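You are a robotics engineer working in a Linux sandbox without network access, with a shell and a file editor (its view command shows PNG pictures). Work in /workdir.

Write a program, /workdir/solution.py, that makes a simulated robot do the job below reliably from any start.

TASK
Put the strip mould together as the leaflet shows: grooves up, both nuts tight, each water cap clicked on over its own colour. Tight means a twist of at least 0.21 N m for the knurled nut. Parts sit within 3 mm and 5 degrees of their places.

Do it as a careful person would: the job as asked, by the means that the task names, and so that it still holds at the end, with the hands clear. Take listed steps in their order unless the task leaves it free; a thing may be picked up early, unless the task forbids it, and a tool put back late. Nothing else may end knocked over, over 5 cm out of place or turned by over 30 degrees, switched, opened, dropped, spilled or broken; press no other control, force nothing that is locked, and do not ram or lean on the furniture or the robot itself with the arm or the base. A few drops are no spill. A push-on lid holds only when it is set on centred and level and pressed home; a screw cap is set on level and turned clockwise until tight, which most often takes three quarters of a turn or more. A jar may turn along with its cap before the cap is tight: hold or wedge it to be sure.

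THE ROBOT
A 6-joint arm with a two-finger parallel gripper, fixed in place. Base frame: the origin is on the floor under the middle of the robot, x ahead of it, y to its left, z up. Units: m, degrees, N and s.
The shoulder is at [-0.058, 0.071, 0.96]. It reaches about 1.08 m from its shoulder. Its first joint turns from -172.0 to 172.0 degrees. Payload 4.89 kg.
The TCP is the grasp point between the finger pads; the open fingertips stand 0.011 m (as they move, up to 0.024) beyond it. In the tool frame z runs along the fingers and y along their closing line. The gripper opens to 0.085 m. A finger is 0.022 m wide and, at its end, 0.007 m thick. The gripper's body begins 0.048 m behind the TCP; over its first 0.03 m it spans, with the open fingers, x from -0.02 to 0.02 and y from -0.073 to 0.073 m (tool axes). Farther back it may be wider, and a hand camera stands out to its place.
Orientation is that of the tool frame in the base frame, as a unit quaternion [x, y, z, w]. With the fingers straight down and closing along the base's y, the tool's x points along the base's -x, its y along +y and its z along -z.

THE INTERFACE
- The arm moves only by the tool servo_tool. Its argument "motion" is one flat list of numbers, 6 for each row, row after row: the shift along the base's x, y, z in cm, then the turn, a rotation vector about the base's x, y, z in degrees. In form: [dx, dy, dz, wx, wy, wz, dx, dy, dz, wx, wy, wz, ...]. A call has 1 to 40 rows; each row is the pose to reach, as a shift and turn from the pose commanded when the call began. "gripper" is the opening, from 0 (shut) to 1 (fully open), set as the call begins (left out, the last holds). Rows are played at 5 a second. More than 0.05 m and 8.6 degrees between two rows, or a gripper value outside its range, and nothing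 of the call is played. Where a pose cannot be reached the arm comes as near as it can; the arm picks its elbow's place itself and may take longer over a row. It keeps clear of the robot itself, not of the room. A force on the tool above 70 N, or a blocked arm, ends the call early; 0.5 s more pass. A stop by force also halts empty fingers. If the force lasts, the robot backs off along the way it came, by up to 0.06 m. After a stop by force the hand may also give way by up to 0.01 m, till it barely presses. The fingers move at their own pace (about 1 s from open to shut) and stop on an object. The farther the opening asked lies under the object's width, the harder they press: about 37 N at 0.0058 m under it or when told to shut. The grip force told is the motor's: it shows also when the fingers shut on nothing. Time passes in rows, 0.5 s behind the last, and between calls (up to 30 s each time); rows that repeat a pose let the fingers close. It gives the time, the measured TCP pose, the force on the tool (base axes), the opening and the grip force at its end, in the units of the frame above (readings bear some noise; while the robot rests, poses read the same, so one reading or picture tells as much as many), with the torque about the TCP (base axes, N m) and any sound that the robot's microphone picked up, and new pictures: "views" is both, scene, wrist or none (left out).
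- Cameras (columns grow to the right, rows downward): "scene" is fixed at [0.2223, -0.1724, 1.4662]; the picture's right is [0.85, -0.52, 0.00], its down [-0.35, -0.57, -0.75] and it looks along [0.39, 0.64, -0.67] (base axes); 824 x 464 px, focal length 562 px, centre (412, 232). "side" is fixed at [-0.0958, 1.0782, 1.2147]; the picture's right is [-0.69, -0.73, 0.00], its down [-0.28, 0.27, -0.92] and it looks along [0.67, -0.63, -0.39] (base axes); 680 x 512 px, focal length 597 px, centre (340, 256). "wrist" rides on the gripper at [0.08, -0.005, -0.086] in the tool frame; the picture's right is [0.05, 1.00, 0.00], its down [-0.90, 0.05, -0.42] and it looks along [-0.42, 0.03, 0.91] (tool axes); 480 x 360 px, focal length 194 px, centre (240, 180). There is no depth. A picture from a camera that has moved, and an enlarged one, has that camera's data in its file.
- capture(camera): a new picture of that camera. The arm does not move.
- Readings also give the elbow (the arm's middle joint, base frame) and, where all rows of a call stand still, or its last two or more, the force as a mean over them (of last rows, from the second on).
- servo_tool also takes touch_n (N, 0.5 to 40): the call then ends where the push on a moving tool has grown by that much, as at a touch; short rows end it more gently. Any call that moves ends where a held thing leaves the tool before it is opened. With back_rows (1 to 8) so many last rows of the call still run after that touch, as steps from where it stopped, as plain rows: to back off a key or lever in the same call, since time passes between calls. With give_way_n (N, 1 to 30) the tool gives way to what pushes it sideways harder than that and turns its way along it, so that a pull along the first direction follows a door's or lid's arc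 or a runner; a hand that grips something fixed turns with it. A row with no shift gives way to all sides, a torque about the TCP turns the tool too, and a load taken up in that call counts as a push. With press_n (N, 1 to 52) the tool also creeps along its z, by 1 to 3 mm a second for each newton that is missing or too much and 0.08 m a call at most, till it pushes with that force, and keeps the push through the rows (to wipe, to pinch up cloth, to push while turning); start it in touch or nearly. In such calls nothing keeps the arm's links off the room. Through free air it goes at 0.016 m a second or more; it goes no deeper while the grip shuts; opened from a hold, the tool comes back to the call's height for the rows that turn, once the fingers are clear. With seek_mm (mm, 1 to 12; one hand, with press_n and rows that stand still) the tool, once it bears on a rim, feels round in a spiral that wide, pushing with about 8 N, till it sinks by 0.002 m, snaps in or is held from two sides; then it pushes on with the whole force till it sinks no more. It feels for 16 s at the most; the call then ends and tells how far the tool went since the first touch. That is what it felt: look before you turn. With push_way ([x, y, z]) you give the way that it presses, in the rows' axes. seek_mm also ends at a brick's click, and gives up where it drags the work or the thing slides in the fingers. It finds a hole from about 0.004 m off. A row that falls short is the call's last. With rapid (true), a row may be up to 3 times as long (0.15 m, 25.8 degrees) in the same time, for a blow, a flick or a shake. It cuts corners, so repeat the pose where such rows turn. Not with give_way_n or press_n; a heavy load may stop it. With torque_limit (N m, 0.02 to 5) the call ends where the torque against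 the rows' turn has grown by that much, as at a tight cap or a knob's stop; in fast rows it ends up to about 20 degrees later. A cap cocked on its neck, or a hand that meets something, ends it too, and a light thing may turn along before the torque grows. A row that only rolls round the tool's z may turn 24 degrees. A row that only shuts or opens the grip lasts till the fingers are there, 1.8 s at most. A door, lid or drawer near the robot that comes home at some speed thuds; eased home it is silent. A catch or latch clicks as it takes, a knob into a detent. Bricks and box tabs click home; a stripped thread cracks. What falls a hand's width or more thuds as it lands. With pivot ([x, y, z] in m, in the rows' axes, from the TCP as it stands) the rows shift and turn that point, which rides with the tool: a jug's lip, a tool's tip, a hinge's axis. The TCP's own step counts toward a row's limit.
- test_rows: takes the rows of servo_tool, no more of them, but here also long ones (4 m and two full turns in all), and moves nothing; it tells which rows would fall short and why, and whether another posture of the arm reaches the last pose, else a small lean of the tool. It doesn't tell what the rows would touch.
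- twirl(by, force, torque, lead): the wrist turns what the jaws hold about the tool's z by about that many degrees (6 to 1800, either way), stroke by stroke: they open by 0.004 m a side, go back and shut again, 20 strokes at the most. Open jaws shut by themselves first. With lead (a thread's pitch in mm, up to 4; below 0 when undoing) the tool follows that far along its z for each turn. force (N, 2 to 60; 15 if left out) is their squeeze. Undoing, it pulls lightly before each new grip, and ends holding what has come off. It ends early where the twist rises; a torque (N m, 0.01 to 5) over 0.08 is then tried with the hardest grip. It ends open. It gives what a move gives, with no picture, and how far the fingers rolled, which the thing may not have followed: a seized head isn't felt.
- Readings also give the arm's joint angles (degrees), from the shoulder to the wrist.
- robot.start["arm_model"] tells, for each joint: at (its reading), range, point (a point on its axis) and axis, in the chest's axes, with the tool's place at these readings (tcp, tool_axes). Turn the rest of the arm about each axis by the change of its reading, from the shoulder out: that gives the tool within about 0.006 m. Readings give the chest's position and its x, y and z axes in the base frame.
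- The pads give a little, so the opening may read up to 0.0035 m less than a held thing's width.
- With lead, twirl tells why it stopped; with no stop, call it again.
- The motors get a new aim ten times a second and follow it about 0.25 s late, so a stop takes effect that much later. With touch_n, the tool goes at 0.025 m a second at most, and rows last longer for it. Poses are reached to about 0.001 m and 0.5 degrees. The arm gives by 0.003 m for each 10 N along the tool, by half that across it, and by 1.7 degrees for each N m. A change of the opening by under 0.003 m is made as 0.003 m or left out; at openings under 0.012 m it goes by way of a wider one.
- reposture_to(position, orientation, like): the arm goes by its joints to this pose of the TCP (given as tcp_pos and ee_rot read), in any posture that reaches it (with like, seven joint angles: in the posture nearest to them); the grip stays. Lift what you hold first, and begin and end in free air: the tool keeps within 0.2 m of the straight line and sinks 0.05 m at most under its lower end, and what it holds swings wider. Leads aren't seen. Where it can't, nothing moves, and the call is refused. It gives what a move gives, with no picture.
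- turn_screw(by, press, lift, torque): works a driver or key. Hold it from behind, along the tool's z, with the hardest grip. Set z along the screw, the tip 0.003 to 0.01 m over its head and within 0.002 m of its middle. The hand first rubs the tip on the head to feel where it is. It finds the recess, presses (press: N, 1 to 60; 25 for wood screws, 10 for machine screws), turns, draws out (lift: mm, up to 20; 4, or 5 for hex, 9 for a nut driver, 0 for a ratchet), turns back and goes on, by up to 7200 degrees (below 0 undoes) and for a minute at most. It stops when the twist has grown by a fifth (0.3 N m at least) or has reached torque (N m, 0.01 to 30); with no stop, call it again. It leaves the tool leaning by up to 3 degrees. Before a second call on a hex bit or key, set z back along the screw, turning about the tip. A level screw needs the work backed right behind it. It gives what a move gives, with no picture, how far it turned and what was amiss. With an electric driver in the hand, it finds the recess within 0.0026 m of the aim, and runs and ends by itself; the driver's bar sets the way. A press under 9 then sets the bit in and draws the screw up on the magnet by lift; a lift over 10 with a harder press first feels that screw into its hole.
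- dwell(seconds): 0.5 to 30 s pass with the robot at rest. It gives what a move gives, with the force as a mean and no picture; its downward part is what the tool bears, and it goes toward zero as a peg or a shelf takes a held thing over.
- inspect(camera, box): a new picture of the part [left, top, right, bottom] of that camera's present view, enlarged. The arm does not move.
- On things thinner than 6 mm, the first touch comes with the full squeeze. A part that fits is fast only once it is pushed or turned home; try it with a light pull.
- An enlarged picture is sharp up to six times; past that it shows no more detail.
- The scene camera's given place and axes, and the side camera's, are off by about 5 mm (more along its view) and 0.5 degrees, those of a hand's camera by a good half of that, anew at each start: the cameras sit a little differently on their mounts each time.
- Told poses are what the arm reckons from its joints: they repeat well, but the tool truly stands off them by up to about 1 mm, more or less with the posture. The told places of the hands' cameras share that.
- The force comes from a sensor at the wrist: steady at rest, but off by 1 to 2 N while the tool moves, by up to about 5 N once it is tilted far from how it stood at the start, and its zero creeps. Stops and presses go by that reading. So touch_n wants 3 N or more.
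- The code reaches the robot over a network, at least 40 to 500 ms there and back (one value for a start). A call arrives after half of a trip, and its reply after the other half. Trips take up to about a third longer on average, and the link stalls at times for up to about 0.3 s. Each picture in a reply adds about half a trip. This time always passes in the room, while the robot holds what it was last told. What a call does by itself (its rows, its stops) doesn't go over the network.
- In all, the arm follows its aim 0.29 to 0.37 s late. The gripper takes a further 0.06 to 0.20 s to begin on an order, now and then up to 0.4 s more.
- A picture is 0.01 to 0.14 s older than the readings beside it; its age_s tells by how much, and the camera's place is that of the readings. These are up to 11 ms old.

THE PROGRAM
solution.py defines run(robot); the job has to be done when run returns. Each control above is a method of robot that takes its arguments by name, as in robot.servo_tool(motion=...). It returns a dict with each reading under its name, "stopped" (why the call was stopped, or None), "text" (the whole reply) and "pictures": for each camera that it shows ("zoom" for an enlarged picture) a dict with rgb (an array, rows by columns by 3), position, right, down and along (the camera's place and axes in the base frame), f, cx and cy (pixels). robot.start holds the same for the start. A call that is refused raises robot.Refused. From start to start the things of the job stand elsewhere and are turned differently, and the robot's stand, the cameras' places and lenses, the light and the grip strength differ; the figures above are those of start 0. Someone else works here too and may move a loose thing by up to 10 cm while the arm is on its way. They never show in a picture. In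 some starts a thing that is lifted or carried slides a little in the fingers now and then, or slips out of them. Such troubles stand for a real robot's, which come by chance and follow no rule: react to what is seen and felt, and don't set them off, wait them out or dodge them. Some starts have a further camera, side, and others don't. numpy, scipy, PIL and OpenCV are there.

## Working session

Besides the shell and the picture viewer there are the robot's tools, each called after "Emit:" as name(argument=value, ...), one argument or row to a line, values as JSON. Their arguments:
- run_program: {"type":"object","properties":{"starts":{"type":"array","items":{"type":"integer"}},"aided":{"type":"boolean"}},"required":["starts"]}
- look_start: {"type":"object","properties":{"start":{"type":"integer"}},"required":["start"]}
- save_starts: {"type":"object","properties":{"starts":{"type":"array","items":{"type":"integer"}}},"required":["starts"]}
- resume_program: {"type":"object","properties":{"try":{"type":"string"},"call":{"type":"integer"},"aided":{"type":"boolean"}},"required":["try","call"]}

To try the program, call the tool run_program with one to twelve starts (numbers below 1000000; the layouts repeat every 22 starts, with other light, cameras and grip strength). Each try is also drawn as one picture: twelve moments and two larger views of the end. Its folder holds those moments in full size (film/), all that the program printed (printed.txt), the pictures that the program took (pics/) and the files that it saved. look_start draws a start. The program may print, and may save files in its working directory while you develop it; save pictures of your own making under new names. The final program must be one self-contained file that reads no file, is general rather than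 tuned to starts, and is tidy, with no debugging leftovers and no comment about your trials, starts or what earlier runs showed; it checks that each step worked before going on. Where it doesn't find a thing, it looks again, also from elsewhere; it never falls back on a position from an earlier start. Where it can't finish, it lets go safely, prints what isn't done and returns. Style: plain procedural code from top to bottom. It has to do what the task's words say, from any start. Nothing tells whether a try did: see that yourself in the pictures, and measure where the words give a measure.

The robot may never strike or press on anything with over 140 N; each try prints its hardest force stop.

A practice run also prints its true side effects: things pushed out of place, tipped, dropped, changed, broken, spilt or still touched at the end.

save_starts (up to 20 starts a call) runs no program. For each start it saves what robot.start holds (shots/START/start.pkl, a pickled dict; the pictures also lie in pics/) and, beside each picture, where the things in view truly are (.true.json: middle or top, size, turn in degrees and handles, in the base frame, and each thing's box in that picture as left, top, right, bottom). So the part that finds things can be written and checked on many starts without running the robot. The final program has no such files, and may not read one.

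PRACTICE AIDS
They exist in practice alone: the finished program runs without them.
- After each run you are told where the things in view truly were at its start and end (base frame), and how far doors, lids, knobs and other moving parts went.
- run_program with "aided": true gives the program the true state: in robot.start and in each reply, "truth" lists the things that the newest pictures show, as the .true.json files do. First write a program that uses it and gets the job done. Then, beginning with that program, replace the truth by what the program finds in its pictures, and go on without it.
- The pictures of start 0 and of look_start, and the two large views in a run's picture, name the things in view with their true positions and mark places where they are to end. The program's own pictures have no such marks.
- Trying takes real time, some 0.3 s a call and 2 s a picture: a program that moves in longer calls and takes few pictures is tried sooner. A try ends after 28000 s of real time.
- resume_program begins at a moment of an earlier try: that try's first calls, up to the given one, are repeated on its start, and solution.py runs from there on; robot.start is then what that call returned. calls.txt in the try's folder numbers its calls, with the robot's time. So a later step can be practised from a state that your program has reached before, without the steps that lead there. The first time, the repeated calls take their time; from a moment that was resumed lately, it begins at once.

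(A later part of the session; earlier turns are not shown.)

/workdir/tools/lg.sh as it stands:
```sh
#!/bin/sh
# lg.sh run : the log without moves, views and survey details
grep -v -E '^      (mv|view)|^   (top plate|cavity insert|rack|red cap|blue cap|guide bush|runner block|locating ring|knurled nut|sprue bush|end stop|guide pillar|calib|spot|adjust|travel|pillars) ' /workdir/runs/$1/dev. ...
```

```bash
cd /workdir && cat src/80_grip.py
```

```text
# ---------------------------------------------------------------- gripping

# Height of the fingertips over a part's foot when it is held for putting in.
GRIP_HEIGHT = {"runner block": 13.5, "cavity insert": 15, "end stop": 13.5, "guide pillar": 35,
               "top plate": 1.5, "guide bush": 12.5, "sprue bush": 12.5, "locating ring": 1.5,
               "knurled nut": 4, "red cap": 4, "blue cap": 4}


def grips(kind, T, lean=0.0, height=None, shift=0.0):
    """Hand poses, each with the width it shuts on, that take the thing lying level at T."""
    centre, skin = apply(T, middle(kind)), apply(T, edges(kind, 2)[0])
    height = GRIP_HEIGHT[kind] * S.scale if height is None else height
    height += T[2, 3] - resting(kind, T)[2, 3] + 11 * abs(np.sin(np.radians(lean)))
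    level_axis = T[:3, 0 if abs(T[2, 2]) > 0.99 or not is_round(kind) and abs(T[2, 0]) < 0.9 else 2]
    found = []
    for yaw in heading(level_axis) + np.arange(0, 360, 15 if is_round(kind, T) else 90):
        H = hand_down(apply(pose(*centre[:2], height, yaw), [shift, 0, 0]), yaw, lean)
        width = np.ptp(skin @ H[:3, 1])
        if width < 70:
            found.append((H @ pose(z=-tip_length(width)), width))
    return found


def bite(kind, grip, width):
    """How far the pads reach over the thing when it sits so in the hand."""
    pad = np.array(list(product(range(-11, 12), [width / 2 - 0.15], tip_length(width) - np.arange(30))))
    touched = pad[outside(kind, apply(inv(grip), pad)) < 0]
    return norm(np.ptp(touched, axis=0)) if len(touched) else 0.0


def room_for(H, width, tree):
    """How freely the hand, so far open, comes to H and leaves it; below zero if it cannot."""
    way = [H, H @ pose(z=-15), H @ pose(z=-50), raised(H, 20), raised(H, 42)]
    if any(slack(T) < 1 for T in way) or any(norm(change(H, failed)) < 5 for failed in S.failed):
        return -100.0
    return clearance(way + [raised(H, 90)], width, tree)


def ease(H, width, tree, least=0.5):
    """A mark for a hand pose: room counts most, then an unwound wrist."""
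    room = room_for(H, width, tree)
    return min(room, 8) - abs(roll_of(H)) / 100 if room > least else -np.inf


def picture_of(kind, T, margin):
    box = corners(kind)
    return look(apply(T, box + np.sign(box - middle(kind)) * margin), 4 if is_long(kind) else 1)


def is_there(thing, reach):
    """Look at a thing where it is thought to be; if it is there, take over its exact pose."""
    kind, T, others = thing.kind, thing.pose, scenery(thing)
    views = [picture_of(kind, T, reach)]
    T = search(kind, turned(kind, T, reach / 2, 7), views, reach, 0.75, others)[0]
    T, score = fit(kind, T, views, [3, 3, 0, 0, 0, 0 if is_round(kind, T) else 5], others, 1)
    dev('there', kind, score, change(inv(S.base) @ thing.pose, inv(S.base) @ T).round(2))  #dev
    if score > 0.31:
        thing.pose = T
    return score > 0.31


def sight_load():
    """See how the part sits in the fingers; False if it is not seen there."""
    kind, axes, others = S.held.kind, S.hand[:3, :3], scenery(S.held)
    T, long = S.hand @ S.grip, is_long(kind)
    views = [picture_of(kind, T, 5)]
    kept, kept_score = fit(kind, T, views, [0.5, 0.5, 0.02, 0.5 * long, 0.05, long], others, 0.5, axes)
    pads, slid = S.hand @ pose(z=tip_length(S.width) - 5), kept_score < 0.42
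    guesses = [pads @ pose(pitch=tilt) @ inv(pads) @ T for tilt in np.linspace(-1, 1, 13) * (9 if long else 24)]
    rough = [search(kind, guesses, views, 9, 0.75, others, axes.T[[0, 2]])]
    for way in (-7, 0, 7, 14) if slid else ():
        rough += matches(kind, pose(*axes[:, 2] * way) @ guesses, views, 3.75, 0.75, others, axes.T[[0, 2]])
    T, score = max((fit(kind, guess, views, [2, 1, 3, long or slid, 4, long], others, 1, axes) for guess, _ in rough),
                   key=lambda match: match[1])
    dev('load', kind, kept_score, change(S.grip, inv(S.hand) @ kept).round(2), score, change(S.grip, inv(S.hand) @ T).round(2))  #dev
    if score < max(0.46, kept_score + (0.05 if long else 0.12)):
        T, score = kept, kept_score
    if score > 0.28:
        S.grip = inv(S.hand) @ T
    return score > 0.28


def opening(kind, grip, width):
    """How far the fingers open to pass down either side of the thing."""
    skin = apply(grip, surface(kind))
    between = (abs(skin[:, 0]) < 14) & (skin[:, 2] < tip_length(width) + 3)
    return max(width + 10, 2 * abs(skin[between, 1]).max(initial=0) + 6)


def meets_hand(kind, grip, width):
    """Whether the thing, sitting so between the open fingers, would touch the hand anywhere."""
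    balls = hand_balls(width)
    return (outside(kind, apply(inv(grip), balls[:, :3])) < 0.7 * balls[:, 3]).any()


def underside(H, width):
    """The height of the hand's lowest point."""
    balls = hand_balls(width)
    return (apply(H, balls[:, :3])[:, 2] - balls[:, 3]).min()


def shortfall(rest, grip, width):
    """How high over the bench a part so held still is when the fingers are down."""
    return 1 - underside(rest @ inv(grip), width)


def pick(thing, H, width, askew=None):
    """Take the thing with the hand at H; set askew from there, the fingers turn it as they shut."""
    kind, wanted = thing.kind, inv(H) @ thing.pose
    offset = np.eye(4) if askew is None else askew
    S.failed.append(H @ offset)  # until it has worked
    travel(H @ offset @ pose(z=-50), opening(kind, inv(offset) @ wanted, width))
    S.handled = thing
    if not is_there(thing, 2 if thing.astray else 8) and not thing.astray:  # a stray has had a closer look
        raise Trouble(f"the {kind} is not where it was")
    H = thing.pose @ inv(wanted) @ offset
    if not slide(H, step=5, touch_n=6):
        raise Trouble("the fingers met something")
    play([H], width=0)
    if not -4 < S.width - width < (2.5 if askew is None else 8):
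        let_go(12)
        raise Trouble(f"the fingers did not shut on the {kind}")
    grip = inv(S.hand @ inv(offset)) @ thing.pose
    grip[1, 3] -= apply(grip, middle(kind))[1]
    thing.pose = S.hand @ grip
    if askew is None and is_there(thing, 2):
        grip = inv(S.hand) @ thing.pose
    if not is_long(kind):  # the pads square it up
        grip[:3, :3] = wanted[:3, :3]
    S.held, S.grip, S.taken = thing, grip, (S.hand @ grip, grip)
    dev('grip', S.width - width, change(wanted, S.grip).round(2))  #dev
    if not slide(raised(S.aim, 18 if kind == "guide pillar" else 8), step=4):
        raise Trouble(f"the {kind} did not come along")


def let_go(by=8):
    play([S.aim], width=S.width + by)
    if S.held:
        S.held.pose = S.hand @ S.grip
    S.held = None


def back_off(by=45):
    slide(within_reach(S.aim @ pose(z=-by), 0), step=12, rest=1)


def free_spot(thing, rest, grip, width):
    """The nearest pose on the bench where the held thing can be left, and gripped again with ease."""
    kind, tree = thing.kind, obstacles(thing)
    card = cKDTree(apply(things("leaflet")[0].pose, surface("leaflet"))[:, :2])
    spots = apply(raised(S.bench, -7), cells()[::8, ::8].reshape(-1, 3))
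    spots = spots[is_on_bench(spots, 1) & (tree.query(spots + [0, 0, 7])[0] > 32) & (card.query(spots[:, :2])[0] > 80)]
    skin, lift, poor = edges(kind, 6)[0], max(0, shortfall(rest, grip, width)), []
    for spot in sorted(spots, key=lambda spot: norm(spot - thing.pose[:3, 3])):
        if (slack(tool_pose(spot + [0, 0, 100], np.array([0, 0, -1]), 0)) < 12
                or any(norm(spot - other) < 50 for other in poor)):
            continue
        rated = []
        for yaw in range(0, 360, 20):
            T = pose(*spot, yaw) @ rest
            points = apply(T, skin)
            if (tree.query(points)[0].min() > 10 and is_on_bench((points + spot) / 2, 1).all()
                    and room_for(raised(T, lift) @ inv(grip), width + 10, tree) > 5):
                rated.append((abs(roll_of(T @ inv(grip)) - roll_of(thing.pose @ inv(grip))), T))
        for _, T in sorted(rated, key=lambda entry: entry[0])[:1 if is_round(kind, rest) else None]:
            if rest[2, 2] > 0.99:
                if any(room_for(H, w + 12, tree) > 6 for H, w in grips(kind, T)):
                    return T
            elif any(regrips(kind, T, tree, 3)):
                return T
            else:
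                poor.append(spot)


def set_down(T):
    """Stand the held part at T."""
    thing = S.held
    travel(raised(T, 27) @ inv(S.grip))
    if extent(thing.kind).max() > 50 and sight_load():
        slide(raised(T, 24) @ inv(S.grip))
    goal = raised(T, max(-1.5, shortfall(raised(T, -S.table), S.grip, S.width))) @ inv(S.grip)
    slide(goal, step=3, touch_n=5)
    if S.hand[2, 3] > goal[2, 3] + 10:
        raise Trouble(f"the {thing.kind} met something")
    let_go(10)
    thing.pose, thing.astray = T, False
    back_off()


def awkward_grips(kind, T):
    """Leaning, shifted and askew grips on the thing lying at T, the plainest first."""
    long, upright = is_long(kind), T[2, 2] > 0.99
    shifts = (0, -15, -30) if long else (0, 4, 8, -4, -8)
    skews = (0, 8, -8, 16, -16, 24, -24) if long else range(-45, 46, 15)
    if is_round(kind) or abs(T[2, 0]) > 0.9:
        skews = (0,)
    halfway = apply(resting(kind, T), middle(kind))[2]
    heights = (1.5, max(3, 2 * halfway - 9), -4.5) if upright or halfway < 15 else (halfway - 13, halfway + 1)
    for lean, skew, shift, height in sorted(product(range(-48, 49, 8), skews, shifts, heights), key=lambda way:
                                            (way[0] / 30) ** 2 + abs(way[1]) / 8 + abs(way[2]) / 20):
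        for H, width in grips(kind, T, lean, height + 0.3 * abs(skew) * long, shift * np.sign(lean or 1)):
            if long:
                about = pose(z=apply(inv(H) @ T, middle(kind))[2], pitch=90)
            else:
                about = inv(H) @ pose(*apply(T, middle(kind)))
            if skew == 0:
                yield H, width, None
            elif width < 25:
                yield H, width, about @ pose(yaw=skew) @ inv(about)


def canted_grips(kind, T):
    """Grips on the very edge of a narrow, upright part, the hand canted sideways to pass an obstacle."""
    length, width, _ = extent(kind)
    if T[2, 2] < 0.99 or width > 35:
        return
    skews, yaws = ((0,), range(0, 360, 5)) if is_round(kind) else ((0, 8, -8, 16, -16), (0, 180))
    ways = product(skews, (-32, -28, -24, -16, -8, 8, 16, 24, 28, 32), range(0, 49, 8), (7, 2), yaws)
    for skew, cant, lean, inward, yaw in sorted(ways, key=lambda way: norm(way[:2])):
        edge = T @ pose(yaw=yaw) @ pose(inward - length / 2, 0, 10)
        hand = hand_down([0, 0, 0], 0, lean) @ pose(z=-tip_length(width))
        start = edge @ pose(yaw=skew, roll=cant) @ hand
        if slack(start) < 0:
            continue
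        lift = T[2, 3] + 2 - underside(start, opening(kind, inv(start) @ T, width))
        if min(bite(kind, pose(yaw=side) @ inv(raised(start, lift)) @ T, width) for side in (0, 180)) > 6:
            H = edge @ pose(roll=0.4 * cant) @ hand  # the part tilts only some of the way with the pads
            yield raised(H, lift), width, inv(H) @ start


def righted(kind, T, H):
    """The part, held at H, tipped with the hand toward upright; None if this grip gains nothing.

    A long part on its side has to go by way of its end.
    """
    def uprightness(U):
        return U[2, 2] - 0.6 * abs(U[2, 1]) * is_long(kind)

    tilt = angle_between(T[:3, 2], [0, 0, 1])
    for turn in (tilt, -tilt, 90, -90):
        tipped = H @ pose(pitch=turn)
        U = tipped @ inv(H) @ T
        rests = abs(U[2, :3]).max() > 0.999 or is_round(kind) and abs(U[2, 2]) < 0.03
        if tipped[2, 2] < -0.6 and rests and (U[2, 2] > 0.99 or uprightness(U) > uprightness(T) + 0.5):
            return resting(kind, U)


def regrips(kind, T, tree, room, source=awkward_grips, as_it_lies=False):
    """The grips with so much room by which the part at T can be set down anew, and how it rests then."""
    level = settled(kind, T)
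    for H, width, askew in source(kind, level):
        if askew is not None and level[2, 2] < 0.99 and not as_it_lies:  # too loose a hold to tip it by
            continue
        grip = inv(H) @ level
        start = T @ inv(grip) @ (np.eye(4) if askew is None else askew)
        if start[2, 2] > -0.5 or slack(start) < 0 or abs(roll_of(start)) > 165 or bite(kind, grip, width) < 4 + room:
            continue
        rest = resting(kind, level) if as_it_lies else righted(kind, level, H)
        if rest is None or underside(start, width) < S.table + 1:
            continue
        gape = opening(kind, inv(start) @ T, width)
        if (shortfall(rest, grip, width) < 7 * (is_round(kind) and not is_round(kind, rest))  # it cannot topple
                and not meets_hand(kind, inv(start) @ T, gape) and room_for(start, gape, tree) > room):
            yield T @ inv(grip), width, askew, rest


def bring_round(loose):
    """Set one of the parts, which lie too far out, hemmed in or on the wrong face, down anew."""
    means = (awkward_grips, False), (canted_grips, False), (awkward_grips, True)
    loose = sorted(loose, key=lambda thing: norm(thing.pose[:3, 3] - S.shoulder))
    for (source, as_it_lies), room, thing in product(means, (4, 2, 0.5), loose):
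        kind, T = thing.kind, thing.pose
        for H, width, askew, rest in islice(regrips(kind, T, obstacles(thing), room, source, as_it_lies), 3):
            spot = free_spot(thing, rest, inv(H) @ T, width)
            if spot is not None:
                dev('bring', kind, source.__name__, as_it_lies, angle_between(H[:3, 2], [0, 0, -1]), None if askew is None else change(np.eye(4), askew).round(), room, roll_of(H), (inv(S.base) @ T)[:2, 3].round(), (inv(S.base) @ spot)[:2, 3].round(), T[2, :3].round(1), spot[2, :3].round(1))  #dev
                pick(thing, H, width, askew)
                return set_down(spot)
    S.failed = []
    raise Trouble(f"the {loose[0].kind} cannot be gripped")
```

```bash
cd /workdir && cat src/80_strays.py src/90_job.py
```

```text
# ---------------------------------------------------------------- parts that have gone astray

VOXEL = 3.0
EITHER_WAY_UP = ("end stop", "guide pillar", "locating ring", "top plate")


def silhouette(view, kind, T, margin):
    mask = np.zeros(view.rgb.shape[:2], np.uint8)
    outline = cv2.convexHull(project(view, apply(T, edges(kind, 3)[0])).clip(-9999, 9999).astype(np.int32))
    cv2.fillConvexPoly(mask, outline, 1)
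    cv2.polylines(mask, [outline], True, 1, 1 + int(2 * margin * pixels_per_mm(view, T[:3, 3])))
    return mask > 0


def differing(these, those):
    """The entries of one scenery that the other does not have."""
    return [(kind, T) for kind, T in these if not any(
        kind == other and abs(apply(T, corners(kind)) - apply(U, corners(kind))).max() < 1.5 for other, U in those)]


def bare_bench(view):
    return cv2.resize(cv2.medianBlur(view.rgb[::8, ::8].copy(), 35), view.rgb.shape[1::-1])


def tidied(view):
    """The view as it would be with none but the known things on the bench."""
    known = np.any([silhouette(view, kind, T, 3) for kind, T in scenery()], axis=0)
    return SimpleNamespace(**{**vars(view), "rgb": np.where(known[..., None], view.rgb, bare_bench(view))})


def novelty(view, first):
    """For each pixel, how unlike the first look at the bench it is, the known changes aside."""
    now, then = (np.log(cv2.GaussianBlur(v.rgb.astype(np.float32), (0, 0), 1.2) + 20) for v in (view, first))
    marks = apply(pose(*view.hand[:2, 3], S.table + 10), list(product((-80, 80), (-80, 80), (0,))))
    warp = cv2.getPerspectiveTransform(*np.float32([project(first, marks), project(view, marks)]))
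    then = cv2.warpPerspective(then, warp, now.shape[1::-1], borderMode=cv2.BORDER_REPLICATE)
    then += np.median((now - then)[::8, ::8], axis=(0, 1))
    near = np.ones((5, 5))
    unlike = norm(now - np.clip(now, cv2.erode(then, near), cv2.dilate(then, near)), axis=2)
    unlike_bench = norm(now - np.log(bare_bench(view) + np.float32(20)), axis=2) - 0.05
    for gone in differing(S.first_scenery, scenery()):  # its shadow has gone with it
        unlike[silhouette(view, *gone, 0)] = np.inf
        np.minimum(unlike, unlike_bench, out=unlike, where=silhouette(view, *gone, 15))
    for mask in (silhouette(view, kind, T, 1) for kind, T in scenery() if kind != "base"):
        if mask.any():
            unlike[mask] = np.minimum(unlike[mask], norm(now[mask] - np.median(now[mask], axis=0), axis=1))
    return np.clip((unlike - 0.1) / 0.3, 0, 1)


def voxels_of(grid):
    return np.moveaxis(np.indices(grid.shape[:3]), 0, -1)


def occupancy(kind, views, earlier):
    """A grid over the bench: in what share of the views each voxel looks new, and the grid's frame."""
    frame = S.bench @ pose(*cells()[0, 0, :2], -2 * VOXEL) @ np.diag([VOXEL] * 3 + [1])
    shape = (np.r_[2 * cells()[-1, -1, :2], extent(kind).max() + 60] / VOXEL).astype(int)
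    sums = np.zeros((*shape, 2), np.float32)
    layer = apply(frame, voxels_of(sums[:, :, :1])[:, :, 0])
    for view, first in zip(views, earlier):
        eye = camera_of(view)[:3, 3]
        sight = rays(view, np.dstack(np.indices(view.rgb.shape[:2])[::-1, 4::8, 4::8]))
        ground = eye + sight * (S.table - eye[2]) / np.minimum(sight[..., 2:], -0.1)
        seen = ~hidden(view, ground.reshape(-1, 3)).reshape(ground.shape[:2]) / norm(ground - eye, axis=2) ** 2
        seen *= S.top.find_simplex(ground[..., :2]) >= 0
        seen = cv2.resize(np.pad(seen[1:-1, 1:-1], 1).astype(np.float32) * 1e5, view.rgb.shape[1::-1])
        coloured = colour_masks(cv2.GaussianBlur(view.rgb, (0, 0), 0.8), tint(view)).get(COLOUR[kind], 1)
        image = np.dstack([seen * novelty(view, first) * (0.5 + 0.5 * coloured), seen]).astype(np.float32)
        for k in range(shape[2]):
            sums[:, :, k] += sample(image, project(view, layer + [0, 0, k * VOXEL]))
    return sums[..., 0] / np.maximum(sums[..., 1], 1), frame


def taken_up(shape, frame, placed, margin):
    """Which voxels lie within that margin of the placed things."""
    taken = np.zeros(shape, np.float32)
    for kind, T in placed:
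        box = apply(inv(frame) @ T, corners(kind))
        low, high = np.clip([box.min(0) - 5, box.max(0) + 6], 0, shape).astype(int)
        for k in range(low[2], high[2]):
            part = taken[low[0]:high[0], low[1]:high[1], k:k + 1]
            part[outside(kind, apply(inv(T) @ frame, voxels_of(part) + [*low[:2], k])) < margin] = 1
    return taken


def lumps(kind, views, earlier):
    """The places where something new has the part's bulk: for each a mark and the poses that fill it best."""
    filled, frame = occupancy(kind, views, earlier)
    taken, size, dice = taken_up(filled.shape, frame, scenery(), -0.5), extent(kind), np.random.default_rng(0)
    taken[:, :, 1] = 1
    taken = np.maximum.accumulate(taken[:, :, ::-1], axis=2)[:, :, ::-1]  # and all that lies under it
    filled = filled ** 2 * (1 - taken)
    probes = dice.uniform(-1, 1, (4000, 3)) * (size / 2 + 7)
    gap = outside(kind, probes + middle(kind))
    inner, outer = probes[gap < -1][:100], probes[(gap > 3) & (gap < 7)][:100]

    def mean_of(grid, points, places, turns):
        voxels = apply(inv(frame), places[:, None] + points @ turns.inv().as_matrix())
        return ndimage.map_coordinates(grid, voxels.T, order=1, mode="nearest").mean(0)

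    def marks_of(*poses):
        return mean_of(filled, inner, *poses) - 0.5 * mean_of(filled, outer, *poses) - 2 * mean_of(taken, inner, *poses)

    low = filled[:, :, :int(80 / VOXEL)]
    density = ndimage.uniform_filter(low, 3) - 0.7 * ndimage.uniform_filter(low, 25)
    density *= is_on_bench(apply(frame, voxels_of(low[:, :, :1])), 120)
    found = []
    for _ in range(8):
        seed = apply(frame, np.unravel_index(density.argmax(), density.shape))
        places, turns = np.tile(seed, (300, 1)), Rotation.from_quat(dice.normal(size=(300, 4)))
        marks = marks_of(places, turns)
        for stride in np.geomspace(0.3, 0.02, 40 + int(size.max() / 2)):  # every pose climbs by itself
            shifts, spins = dice.normal(0, stride, (2, 300, 3)) * (dice.random((2, 300, 3)) < 0.5)
            tried = places + turns.apply(shifts * size), turns * Rotation.from_rotvec(spins * size.max() / 200)
            new = marks_of(*tried) - (abs(tried[1].inv().apply(seed - tried[0])) > size / 2 + 6).any(1)
            better = np.flatnonzero(new - marks >= min(0, (new - marks).max()))
            places[better], turns[better], marks[better] = tried[0][better], tried[1][better], new[better]
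        poses = [twist(np.r_[places[i], turns[i].as_rotvec(degrees=True)]) @ pose(*-middle(kind))
                 for i in np.argsort(-marks)[:40 if is_long(kind) else 200]]
        if all(norm(places[marks.argmax()] - apply(others[0], middle(kind))) > 15 for _, others in found):
            found.append((marks.max(), poses))
        density *= 1 - taken_up(low.shape, frame, [(kind, poses[0]), (kind, pose(*seed - middle(kind)))], 12)
    return sorted(found, key=lambda lump: -lump[0])


def flips(kind, T):
    """The poses in which the part has much the same outline as in T, as far as they are to be told apart."""
    rolls = range(0, 360, 90 if kind == "cavity insert" else 180)
    poses = [T @ pose(*middle(kind), roll=roll) @ pose(*-middle(kind)) for roll in rolls]
    return [max(poses, key=lambda U: U[2, 2])] if kind in EITHER_WAY_UP else poses


def best_fit(kind, guesses, views):
    """Of the guesses, fitted freely or flat on the bench, the pose that the most edges bear out, and its score."""
    def rated(T, score):  # a part neither floats, nor sinks into anything, nor is all but hidden
        skin = apply(T, surface(kind))
        gap = min([skin[:, 2].min() - S.table] + [outside(other, apply(inv(U), skin)).min() for other, U in others])
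        count, most = (sum(len(visible_edges(kind, T, view, cover)[0]) for view in views) for cover in (others, ()))
        score = score * min(1, 2 * count / (most + 1)) - np.clip(abs(gap) - 1.5, 0, 5) * 0.04
        return (score - 0.2 + 0.04 * is_flat(kind, T)) * count, T, score

    def fits(guess):
        T, score = fit(kind, guess, views, [3, 3, 3, 10, 10, 0 if is_round(kind) else 10], others, 2, guess[:3, :3])
        yield rated(T, score)
        flat = pose(*apply(T, middle(kind))[:2], S.table) @ resting(kind, settled(kind, T))
        if abs(flat[2, 3] - T[2, 3]) < 8:
            yield rated(*fit(kind, flat, views, [3, 3, 0, 0, 0, 0 if is_round(kind, flat) else 10], others, 2))

    def best_of(poses):
        return max((entry for T in poses for entry in fits(T)), key=lambda entry: entry[0])[1:]

    centre = apply(guesses[0], middle(kind))
    others = [(other, U) for other, U in scenery()
              if outside(other, apply(inv(U), centre)) < 40 + extent(kind).max() / 2]
    rough = sorted(matches(kind, guesses, views, 6, 1.5, others, np.eye(3)), key=lambda match: -match[1])
    return best_of(flips(kind, best_of(T for T, _ in rough[:12])[0]))


def groove_contrast(T, views):
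    """How much the shade changes across the face of an insert that T takes for the grooved one."""
    face = np.array([[(x, y, 22) for x in range(-70, 71, 4)] for y in np.linspace(-5, 5, 41)]) * S.scale
    contrasts = [0.4]  # between a plain and a grooved face
    for view in views:
        to_eye = apply(inv(T), camera_of(view)[:3, 3]) - face.mean((0, 1))
        if 0.15 < unit(to_eye[1:])[1] < 0.98:  # seen head-on, its walls do not show
            shade = np.log(sample(view.rgb, project(view, apply(T, face))) + 8.0)
            contrasts.append(np.ptp(np.median(shade - shade.mean(0), axis=1), axis=0).max())
    return np.mean(contrasts)


def close_ups(thing):
    """Pictures of a thing from three sides."""
    centre, tree, places, views = apply(thing.pose, middle(thing.kind)), obstacles(), [], []
    for yaw, (back, height) in product(range(0, 360, 15), ((30, 100), (0, 130), (80, 130), (80, 200))):
        H = within_reach(hand_down(apply(pose(*centre, yaw), [-back, 0, height]), yaw))
        view = SimpleNamespace(**{**vars(S.lens), "told": H @ S.mount, "hand": H, "width": 85})
        if nearest_views([view], centre, 1) and room_for(H, 85, tree) > 20:
            places.append(H)
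    for roll in (-105, 0, 105) if places else ():
        H = min(places, key=lambda H: abs(roll_of(H) - roll) + norm(H[:3, 3] - centre) / 3)
        S.failed.append(H)  # until it has worked
        travel(H, 85)
        S.failed.pop()
        views.append(picture_of(thing.kind, thing.pose, 8))
    return views


def is_another(kind, T, score, earlier):
    """Whether the match at T is a known part, or a look-alike that has been there all along."""
    def is_among(placed):
        return any(kind == other and norm(apply(U, middle(kind)) - centre) < 6 for other, U in placed)

    centre = apply(T, middle(kind))
    before = fit(kind, T, nearest_views(earlier, centre, 4), [1, 1, 0, 0, 0, 0], S.first_scenery, 1)[1]
    return is_among(scenery()) or before > 0.85 * score and not is_among(S.first_scenery)


def find_stray(kind, views, earlier, least):
    """Find a part, however it lies, where the earlier views show none; least is the rating that it needs."""
    places = lumps(kind, views, earlier)[:4]
    if S.handled and S.handled.kind == kind and not S.handled.fitted:
        places.append((0.2, [S.handled.pose]))
    rated = []
    for mark, guesses in places:
        near = nearest_views(views, apply(guesses[0], middle(kind)), 4)
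        if len(near) >= 2:
            T, score = best_fit(kind, guesses, near)
            dev('lump', kind, mark, score, apply(inv(S.base) @ T, middle(kind)).round(1), T[2, :3].round(2), is_another(kind, T, score, earlier))  #dev
            if score > max(0.12, least - 0.1 - mark) and not is_another(kind, T, score, earlier):
                rated.append((score + mark, mark, [T] + guesses, near))
    for _, mark, guesses, near in sorted(rated, key=lambda entry: -entry[0])[:2]:
        pictures = close_ups(add_thing(kind, guesses[0]))
        S.things.pop()
        T, score = best_fit(kind, guesses, pictures + near[:2])
        if kind == "cavity insert":
            T = max(flips(kind, T)[::2], key=lambda U: groove_contrast(U, pictures))
        dev('STRAY', kind, mark, score, apply(inv(S.base) @ T, middle(kind)).round(1), T[2, :3].round(2), is_flat(kind, T))  #dev
        if score > max(0.18, least - mark):
            add_thing(kind, T).astray = True
            return


# ---------------------------------------------------------------- putting in

# How far a part goes down from where it first meets its guide, and how far short of its
# seat it may stop and yet be caught by the guide.
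TRAVEL = {"runner block": (12, 7.5), "cavity insert": (12, 9.3), "end stop": (12, 7.5), "guide pillar": (12, 6),
          "top plate": (35, 12), "guide bush": (34, 7.5), "sprue bush": (11, 7.5), "locating ring": (11, 6.5),
          "knurled nut": (15, 12), "red cap": (12, 7), "blue cap": (12, 7)}


def direct_plan(kind, loose, seat):
    """The loose part and the grip with which it goes straight to its seat, if there is one."""
    for lean in (0,) if kind == "knurled nut" else (0, 6, -6, 12, -12):
        plans = []
        for thing in loose:
            if thing.pose[2, 2] < 0.9:
                continue
            tree, level = obstacles(thing), settled(kind, thing.pose)
            early = 9 if kind == "cavity insert" else 2
            starts = [(thing.pose @ inv(level) @ H, w) for H, w in grips(kind, level, lean)]
            starts = [(ease(H, w + 12, tree, 3 if thing.astray else 0.5), H, w) for H, w in starts]
            ends = [(ease(raised(H, early), w + 8, tree), H, w) for H, w in grips(kind, seat, lean)]
            for (first, H, width), (second, goal, other_width) in product(starts, ends):
                if first + second > -np.inf and abs(width - other_width) < 2:
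                    plans.append((first + second - width / 15, thing, H, width, goal @ inv(H) @ thing.pose))
        if plans:
            dev('plan', lean, max(plan[0] for plan in plans))  #dev
            return max(plans, key=lambda plan: plan[0])[1:]


def sight_base(point):
    """See exactly where the mould is, round a point of it."""
    view = look(point + np.array(list(product((-70, 70), (-70, 70), (0,)))), 4)
    S.held.pose = S.hand @ S.grip
    others = scenery(S.things[0])
    T = search("base", [S.base], [view], 3, 0.75, others)[0]
    T, score = fit("base", T, [view], [2, 2, 0.02, 0, 0, 0.3], others, 1)
    dev('base', score, change(np.eye(4), inv(S.base) @ T).round(2))  #dev
    if score < 0.28:
        raise Trouble("the mould is not where it was")
    move_base(raised(T, S.table - T[2, 3]))


def lower_in(place):
    """Lower the held part into its place on the mould; returns how far short it stopped."""
    kind = S.held.kind
    depth, caught = np.array(TRAVEL[kind]) * S.scale
    for nudge in ((0, 0), (0, 0), (1.2, 0), (-1.2, 0), (0, 1.2), (0, -1.2), (2.4, 0), (-2.4, 0)):
        if not sight_load():
            raise Trouble(f"the {kind} is not seen in the fingers")
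        sight_base((S.base @ place)[:3, 3])
        goal = S.base @ place @ inv(S.grip) @ pose(*nudge)
        slide(raised(goal, depth + 3))
        slide(raised(goal, -2), step=2, touch_n=10)
        short = S.hand[2, 3] - goal[2, 3]
        if is_long(kind):  # an end that catches tilts it in the fingers
            short = apply(S.hand @ S.grip - S.base @ place, corners(kind))[:, 2].max() if sight_load() else np.inf
        dev('LOWERED', kind, nudge, change(inv(S.base) @ goal, inv(S.base) @ S.hand).round(2), short)  #dev
        if short < caught:
            return short
        slide(raised(goal, depth + 5), step=6, rest=1)
    raise Trouble(f"the {kind} does not go in")


def press(thing, force):
    """Press a part with the fingertips till it snaps in or bears the force; returns its height over its seat."""
    width = {"guide bush": 16, "locating ring": 27}.get(thing.kind, 0) * S.scale
    top = apply(thing.pose, [0, 0, corners(thing.kind)[:, 2].max()])
    tree = obstacles(thing)
    yaws = heading(thing.pose[:, 0]) + np.arange(0, 360, 15 if is_round(thing.kind) else 180)
    H = max((hand_down(top + [0, 0, 0.1 * abs(lean)], yaw, lean) @ pose(z=-tip_length(width))
             for yaw in yaws for lean in (0, 6, -6, 12, -12)),
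            key=lambda H: ease(raised(H, 8), width, tree) - norm(change(S.aim, H)[3:]) / 100 - 50 * abs(H[2, 0]))
    back_off(35)
    play(swing(S.aim, raised(H, 22)) + [raised(H, 22)] * 3, width)
    slide(raised(H, -4), step=2, touch_n=10)
    for _ in range(11):
        if S.hand[2, 3] < H[2, 3] - 3:
            S.things, S.handled = [other for other in S.things if other is not thing], None
            raise Trouble(f"no {thing.kind} is felt in its place")
        if S.clicked or S.force[2] > force or not slide(raised(S.aim, -3.5), rest=2):
            break
    height = S.hand[2, 3] - H[2, 3]
    dev('PRESSED', thing.kind, S.force[2], height, S.clicked)  #dev
    slide(raised(H, 12), step=6)
    return height


def tighten(short):
    """Run the gripped nut, so far short of its seat, down its stud until it takes the twist."""
    torque = float(np.clip(0.0115 * S.reply["grip_force"], 0.26, 0.32))  # short of where the pads slip
    goal, S.held = raised(S.hand, -short), None
    for _ in range(8):
        note(S.robot.twirl(by=1800, force=20, torque=torque, lead=float(np.clip(short / 2.5, 0.1, 1.5))))
        S.aim, S.steady = S.hand.copy(), 0
        dev_move([S.aim], {})  #dev
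        short = max(0, short - 1.4 * S.reply["fingers rolled"] / 360)
        if S.reply["stopped"]:
            break
        slide(tool_pose(goal[:3, 3] + [0, 0, short], np.array([0, 0, -1]), roll_of(S.hand)), rest=1)
    return "torque asked for" in S.reply["text"] and short < 2


def is_seated(thing):
    """Whether the picture shows the part in its seat."""
    views = [picture_of(thing.kind, thing.pose, 6)]
    freedom = [0.5, 0.5, 0.1, 0, 0, 0 if is_round(thing.kind) else 1]
    T = search(thing.kind, [thing.pose], views, 1.5, 0.5, scenery(thing))[0]
    score = max(fit(thing.kind, guess, views, freedom, scenery(thing), 0.5)[1] for guess in (T, thing.pose))
    dev('seated', thing.kind, score, change(inv(S.base) @ thing.pose, inv(S.base) @ T).round(2))  #dev
    return score > 0.3


def clear_seat(kind, seat):
    """Where a part of another kind lies in the way to the seat, set aside what lies there, the topmost first."""
    way = np.vstack([apply(raised(seat, z), surface(kind)) for z in (0, 15, 30)])
    there = [thing for thing in S.things if thing.kind in TRAVEL and (thing.kind == "locating ring" or not thing.fitted)
             and outside(thing.kind, apply(inv(thing.pose), way)).min() < 5]
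    if any(thing.kind != kind for thing in there):
        for thing in sorted(there, key=lambda thing: -apply(thing.pose, middle(thing.kind))[2]):
            thing.fitted = False
            bring_round([thing])


def fetch(kind, loose, place):
    """Take one of the loose parts over its place; returns the place, the way round that it goes in."""
    plan = direct_plan(kind, loose, S.base @ place)
    for _ in range(4):
        if plan is None:
            bring_round(loose)
            plan = direct_plan(kind, loose, S.base @ place)
    if plan is None:
        raise Trouble(f"no grip takes the {kind} to its place")
    thing, H, width, seat = plan
    pick(thing, H, width)
    travel(raised(seat, TRAVEL[kind][0] * S.scale + sag()) @ inv(S.grip))
    return inv(S.base) @ seat


def put_in(kind, place):
    """Fit a part of this kind in its place on the mould."""
    seat = S.base @ place
    clear_seat(kind, seat)
    loose = [thing for thing in things(kind) if not thing.fitted]
    loose = ([thing for thing in loose if norm(change(seat, thing.pose)[:2]) < 15]
             or [thing for thing in loose if thing.astray] or loose)
    S.in_vain = 0 if loose else S.in_vain + 1
    if not loose:
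        raise Trouble(f"no {kind} is found")
    thing = S.handled = loose[0]
    short, S.clicked = thing.pose[2, 3] - seat[2, 3], False
    caught = (norm(change(seat, thing.pose)[:2]) < 2.5 and short < TRAVEL[kind][1] * S.scale
              and thing.pose[2, 2] > 0.98)
    if not caught:
        place = fetch(kind, loose, place)
        thing, short = S.held, lower_in(place)
    elif kind == "knurled nut":
        H = min((H for H, _ in grips(kind, raised(seat, short))), key=lambda H: abs(roll_of(H)))
        travel(raised(H, 30), 45)
        slide(H, step=5, touch_n=6)
        play([S.aim], width=0)
    if kind == "knurled nut":
        done = tighten(short)
    else:
        let_go()
        done = short < 1.5 and not caught
    thing.pose = S.base @ place
    if kind.endswith("cap"):
        done = press(thing, 52) < 0.2 or S.clicked
    elif not done and kind != "knurled nut":
        done = any(press(thing, force) < 2 for force in (12, 40))
    back_off()
    if not (is_seated(thing) and done):
        raise Trouble(f"the {kind} is not home")
    thing.fitted, S.failed = True, []


def look_over():
    """Make sure that the parts on top are still in their places."""
    travel(within_reach(S.base @ hand_down([0, -40, 150], 90)), 85)
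    gone = [thing for thing in S.things if thing.fitted and thing.pose[2, 3] > S.table + 14
            and thing.kind != "top plate" and not is_seated(thing)]
    for thing in gone:
        thing.fitted = False
    if gone:
        raise Trouble(f"the {gone[0].kind} has left its place")


def read_steps(views):
    """The leaflet's steps: each part with its place on the mould."""
    places = [("runner block", 0, 0, 8), ("cavity insert", 0, 19, 8), ("cavity insert", 0, -19, 8),
              ("end stop", -109, 0, 8), ("end stop", 109, 0, 8),
              ("guide pillar", -130, 0, 8), ("guide pillar", 130, 0, 8), ("top plate", 0, 0, 30),
              ("guide bush", -130, 0, 31), ("guide bush", 130, 0, 31), ("sprue bush", 0, 0, 31),
              ("locating ring", 0, 0, 42), ("knurled nut", -62, 0, 42), ("knurled nut", 62, 0, 42)]
    for x, y in NIPPLES:
        collar = apply(S.base, [apply(pose(x, y, 18, yaw), [7, 0, 0]) * S.scale for yaw in range(0, 360, 30)])
        red, _, blue = np.median([sample(view.rgb, project(view, collar))
                                  for view in nearest_views(views, collar[0], 3)], axis=(0, 1))
        places.append(("red cap" if red > blue else "blue cap", x, y, 18.5))
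    return [(kind, pose(*np.array(at) * S.scale, yaw=90 * (kind == "end stop"))) for kind, *at in places]


def open_steps():
    return [(kind, place) for kind, place in S.steps if not any(
        thing.fitted and norm(change(S.base @ place, thing.pose)[:3]) < 5 for thing in things(kind))]


def get_clear():
    """After a mishap: put back what is still held, and lift the hand."""
    play([S.aim] * 5)
    if S.held and S.width > 5:
        slide(within_reach(raised(S.aim, 10), 0))
        came_from, S.grip = S.taken
        return set_down(came_from)
    S.held = None
    back_off(30)


def assemble():
    """See how things stand, and do the steps that are still open."""
    if not S.things:
        find_base()
        calibrate()
    views = survey()
    take_stock(views)
    S.steps = S.steps or read_steps(views)
    dev_stocked()  #dev
    for kind, place in open_steps():
        devlog('=====', kind, place[:2, 3].round())  #dev
        put_in(kind, place)
        if kind == "knurled nut":  # its jolts can shake other parts out
            look_over()
    look_over()
    back_off(80)


def run(robot):
    begin(robot)
    setbacks = []  # how many steps were open at each mishap
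    while len(setbacks) < 14 and setbacks.count(len(open_steps())) < 5:
        try:
            if setbacks:
                get_clear()
            assemble()
            print("The mould is put together.")
            return
        except (Trouble, robot.Refused) as trouble:
            devlog('TROUBLE', trouble)  #dev
            print("Setback:", trouble)
            setbacks.append(len(open_steps()))
    print("Not done:", ", ".join(kind for kind, _ in open_steps()) if S.steps else "all steps")
    try:
        get_clear()
    except (Trouble, robot.Refused):  # leave the part on whatever is under it
        S.held = None
        slide(raised(S.aim, -150), step=4, touch_n=5)
        let_go()
    back_off()
```

```bash
cd /workdir && cat dev/t47.py; cat dev/off.py | head -80; cat dev/cases.py; ls runs | tail -15; df -h /workdir | tail -1
```

```text
"""planner test: parts shifted by 4 to 10 cm; which cannot be gripped"""
import sys
_args = sys.argv[1:]; sys.argv = sys.argv[:1]
exec(open('/workdir/dev/t39.py').read())
def shifted(k, j):
    rng = np.random.default_rng(k * 1000 + j)
    fresh(k)
    for t in S.things: t.astray = False
    loose = [t for t in S.things if t.kind not in ('base', 'leaflet', 'rack', 'guide pillar')]
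    card = things('leaflet')[0].pose @ pose(roll=25)
    th = loose[j % len(loose)]; kind = th.kind
    n = max(i for i, (kk, _) in enumerate(S.steps) if kk == kind)
    for kk, place in S.steps[:n]:
        t = next((t for t in things(kk) if not t.fitted and t is not th), None) or add_thing(kk, np.eye(4))
        t.pose, t.fitted = S.base @ place, True
    tree = obstacles(th)
    for _ in range(50):
        a, d = rng.uniform(0, 2 * np.pi), rng.uniform(40, 100)
        T = pose(d * np.cos(a), d * np.sin(a)) @ th.pose
        q = apply(inv(card) @ T, corners(kind))
        behind = ((abs(q[:, 0]) < extent('leaflet')[0] / 2) & (q[:, 1] > 0)).any() or q[:, 1].max() > 190
        if tree.query(apply(T, surface(kind)))[0].min() > 12 and not behind: break
    else: return
    th.pose, th.astray = T, True
    return th, n, apply(inv(card), T[:3, 3]).round()[:2]
def feasible(th):
    tree = obstacles(th)
    if any(room_for(H, w + 12, tree) > 3 for H, w in grips(th.kind, th.pose)): return 'plain'
    for source in SOURCES():
        if any(regrips(th.kind, th.pose, tree, 0.5, source)): return source.__name__
SOURCES = lambda: (awkward_grips, canted_grips)
if _args and _args[0] != 'lib':
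    from collections import Counter
    c = Counter()
    for k in map(int, _args):
        for j in range(64):
            r = shifted(k, j)
            if r is None: continue
            th, n, q = r
            f = feasible(th); c[f] += 1
            if f is None: print((k, j), 'layout', k % 22, th.kind, q, round(norm((th.pose[:3, 3] - S.shoulder)[:2])), round(wrapped(2 * (heading(th.pose[:, 0]) - heading(th.pose[:3, 3] - S.shoulder))) / 2), flush=True)
    print(c)
"""offline harness: exec(open('dev/off.py').read())"""
import os; os.environ["OMP_NUM_THREADS"] = os.environ["OPENBLAS_NUM_THREADS"] = "1"
import glob, sys, pickle, json
sys.path.insert(0, '/workdir/tools')
from views import load_views
import util
for _f in sorted(glob.glob('/workdir/src/[1-9]*.py')):
    exec(compile(open(_f).read(), _f, 'exec'))
exec(open('/workdir/dev/devhooks.py').read())
def devlog(*a): print(*a)
def restore(run, upto=None):
    k = int(run.split('start')[-1])
    vs = load_views(run)
    v = vs[-1] if upto is None else [v for v in vs if v.n == upto][0]
    S.__dict__.clear(); S.__dict__.update(v.state)
    if glob.glob(run + '/stock.pkl'): SHAPES['leaflet'] = pickle.load(open(run + '/stock.pkl', 'rb'))[1]['leaflet']
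    return k, {v.n: v for v in vs}
def true_things(k):
    out = []
    for t in util.truth(k % 22):
        out.append((t['name'], np.array(t['centre']) * 1000, t))
    return out
def overlay(view, things, scale=1.0, crop=None):
    im = view.rgb[..., ::-1].copy()
    im = cv2.resize(im, None, fx=scale, fy=scale, interpolation=cv2.INTER_CUBIC)
    for kind, T in things:
        p, w = visible_edges(kind, T, view, [], 1.5)
        for u in (project(view, apply(T, p)) + 0.5) * scale - 0.5:
            cv2.circle(im, tuple((u * 16).round().astype(int)), 6, (0, 255, 0), -1, cv2.LINE_AA, 4)
    return im
def crop_overlay(view, kind, T, size=600, extra=(), margin=12, draw=True):
    px = project(view, apply(T, corners(kind)))
    c = (px.min(0) + px.max(0)) / 2; h = np.ptp(px, axis=0).max() / 2 + margin
    s = size / (2 * h)
    M = np.array([[s, 0, -(c[0] - h) * s], [0, s, -(c[1] - h) * s]])
    im = cv2.warpAffine(view.rgb[..., ::-1].copy(), M, (size, size), flags=cv2.INTER_CUBIC)
    if draw:
      for kk, TT in [(kind, T), *extra]:
        p, w = visible_edges(kk, TT, view, [o for o in [(kind, T), *extra] if o[1] is not TT], max(0.7, 7 / (s * pixels_per_mm(view, T[:3, 3]))))
        for u in project(view, apply(TT, p)) * s + M[:, 2]:
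            if abs(u).max() < 2000: cv2.circle(im, tuple((u * 16).round().astype(int)), 8, (0, 255, 0), -1, cv2.LINE_AA, 4)
    cv2.putText(im, str(getattr(view, 'n', '')), (3, 14), 0, 0.5, (0, 255, 255))
    return im
def sheet(ims, cols, out='/tmp/a.png'):
    ims = list(ims)
    while len(ims) % cols: ims.append(0 * ims[0])
    cv2.imwrite(out, np.vstack([np.hstack(ims[i:i + cols]) for i in range(0, len(ims), cols)]))
def surveys_of(vs):
    ns = [n for n in sorted(vs) if vs[n].rgb.shape[:2] == (1080, 1440)]
    return [[vs[n] for n in ns[i:i + 7]] for i in range(0, len(ns) - 6, 7)]
def use_state(view):
    S.__dict__.clear(); S.__dict__.update(pickle.loads(pickle.dumps(view.state))); S.skins = {}; S.ground = []
def events(run_):
    out = []; n = 0
    for l in open(run_ + '/dev.log'):
        w = l.split()
        if w and w[0] == 'view': n = int(w[1])
        if w and w[0] in ('there', 'load', 'seated'): out.append((w[0], ' '.join(w[1:3]), n))
        if w and w[0] == 'base' and n > 5: out.append(('base', 'base', n))
    return out
def subject(view, kind):
    use_state(view)
    th = S.held or min(things(kind), key=lambda t: norm(t.pose[:3, 3] - apply(S.hand, [0, 0, 50])))
    return th, (S.hand @ S.grip if S.held else th.pose)
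def case(run, i):
    """set S as at the i-th survey of the run; returns its views"""
    run = '/workdir/runs/' + run
    vs = {}
    with open(run + '/views.pkl', 'rb') as f:
        while True:
            try: d = pickle.load(f)
            except EOFError: break
            vs[d['n']] = d
    ns = [n for n in sorted(vs) if abs(vs[n]['centre'] - (719.5, 539.5)).max() < 1 and vs[n]['width'] > 80 and vs[n]['hand'] is not None and len(vs[n]['rgb']) > 250000]
    def get(n):
        d = dict(vs[n]); d['rgb'] = cv2.imdecode(d['rgb'], 1); return SimpleNamespace(**d)
    if len(ns) < 7 * i + 7: return None
    d, sh = pickle.load(open(run + '/stock.pkl', 'rb'))
    S.__dict__.clear(); S.__dict__.update(d); SHAPES['leaflet'] = sh['leaflet']
    first = scenery()
    views = [get(n) for n in ns[7 * i:7 * i + 7]]
    S.__dict__.update(views[0].state); S.skins = {}
    S.first_views, S.first_scenery = [get(n) for n in ns[:7]], first
    return views
def assume_fitted(n, lost):
    """rebuilt runs: the first n steps are done"""
    S.things = [t for t in S.things if t.kind not in [k for k, _ in S.steps[:n]] + [lost]]
    for kind, place in S.steps[:n]: add_thing(kind, S.base @ place); S.things[-1].fitted = True
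040_start130
041_start129
042_start129
043_start137
043_start138
043_start139
043_start140
043_start141
043_start142
043_start143
043_start144
043_start145
043_start146
043_start147
043_start148
/dev/vda        252G   23G   60G  28% /
```

```bash
cd /workdir && tools/lg.sh 043_start146 | tail -40; ls runs/043_start146 | head -30
```

```text
 still guide pillar 0.416 [-0.3 0.1 0. 0. 0. 0. ]
 lump end stop 0.856 0.589 [-260.7 100.2 10.9] [ 0. -0. 1.] False
 lump end stop 0.652 0.301 [-260.2 87.1 10.9] [-0. -0. 1.] False
 lump end stop 0.297 0.269 [-220.7 59.2 60.2] [ 0.99 -0.02 0.12] False
 lump end stop 0.123 0.292 [-105.9 -33. 49.5] [0.75 0.1 0.65] True
 lump end stop 0.2 0.589 [-260.7 100.2 10.9] [-0. 0. 1.] False
 STRAY end stop 0.856 0.54 [-260.4 100.6 10.9] [0. 0. 1.] True
 pillar -45 0.462
 pillar 0 0.416
 pillar 45 0.201
 STOCK lacking {} []
===== end stop [108. 0.]
TROUBLE the end stop cannot be gripped
 follow base 0.642 [ 0.17 -0.07 0. 0. 0. -0.04]
 still top plate 0.562 [-0.2 0.1 0. 0. 0. -0. ]
 still rack 0.572 [-0.2 0.1 0. 0. 0. 0. ]
 still red cap 0.572 [-0.4 0.1 0. 0. 0. 0. ]
 still red cap 0.59 [-0.3 0. 0. 0. 0. 0. ]
 still blue cap 0.598 [-0.3 0. 0. 0. 0. 0. ]
 still blue cap 0.575 [-0.4 0.1 0. 0. 0. 0. ]
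 still guide bush 0.547 [-0.3 0. 0. 0. 0. 0. ]
 still guide bush 0.582 [-0.3 0.1 0. 0. 0. 0. ]
 still locating ring 0.513 [-0.3 0. 0. 0. 0. 0. ]
 still knurled nut 0.569 [-0.4 0.1 0. 0. 0. 0. ]
 still knurled nut 0.567 [-0.3 0.2 0. 0. 0. 0. ]
 still sprue bush 0.455 [-0.3 -0.1 0. 0. 0. 0. ]
 still guide pillar 0.454 [-0.4 -0.2 0. 0. 0. 0. ]
 still guide pillar 0.416 [-0.3 -0.2 0. 0. 0. 0. ]
 lump end stop 0.853 0.624 [-261.1 100.1 10.9] [-0. -0. 1.] False
 lump end stop 0.646 0.624 [-261.1 100.1 10.9] [ 0. -0. 1.] False
 lump end stop 0.289 0.246 [-223.2 60.9 55.9] [0.26 0.96 0.12] True
 lump end stop 0.127 0.364 [-79.2 -3.6 39. ] [-0.02 0.11 0.99] False
 lump end stop 0.2 0.624 [-261.1 100.1 10.9] [ 0. -0. 1.] False
 STRAY end stop 0.853 0.524 [-260.7 100.3 10.9] [-0. 0. 1.] True
 pillar -45 0.454
 pillar 0 0.416
 pillar 45 0.208
 STOCK lacking {} []
===== end stop [108. 0.]
TROUBLE the end stop cannot be gripped
calls.txt
dev.log
film
film.png
pics
printed.txt
solution.py
stock.pkl
views.pkl
```

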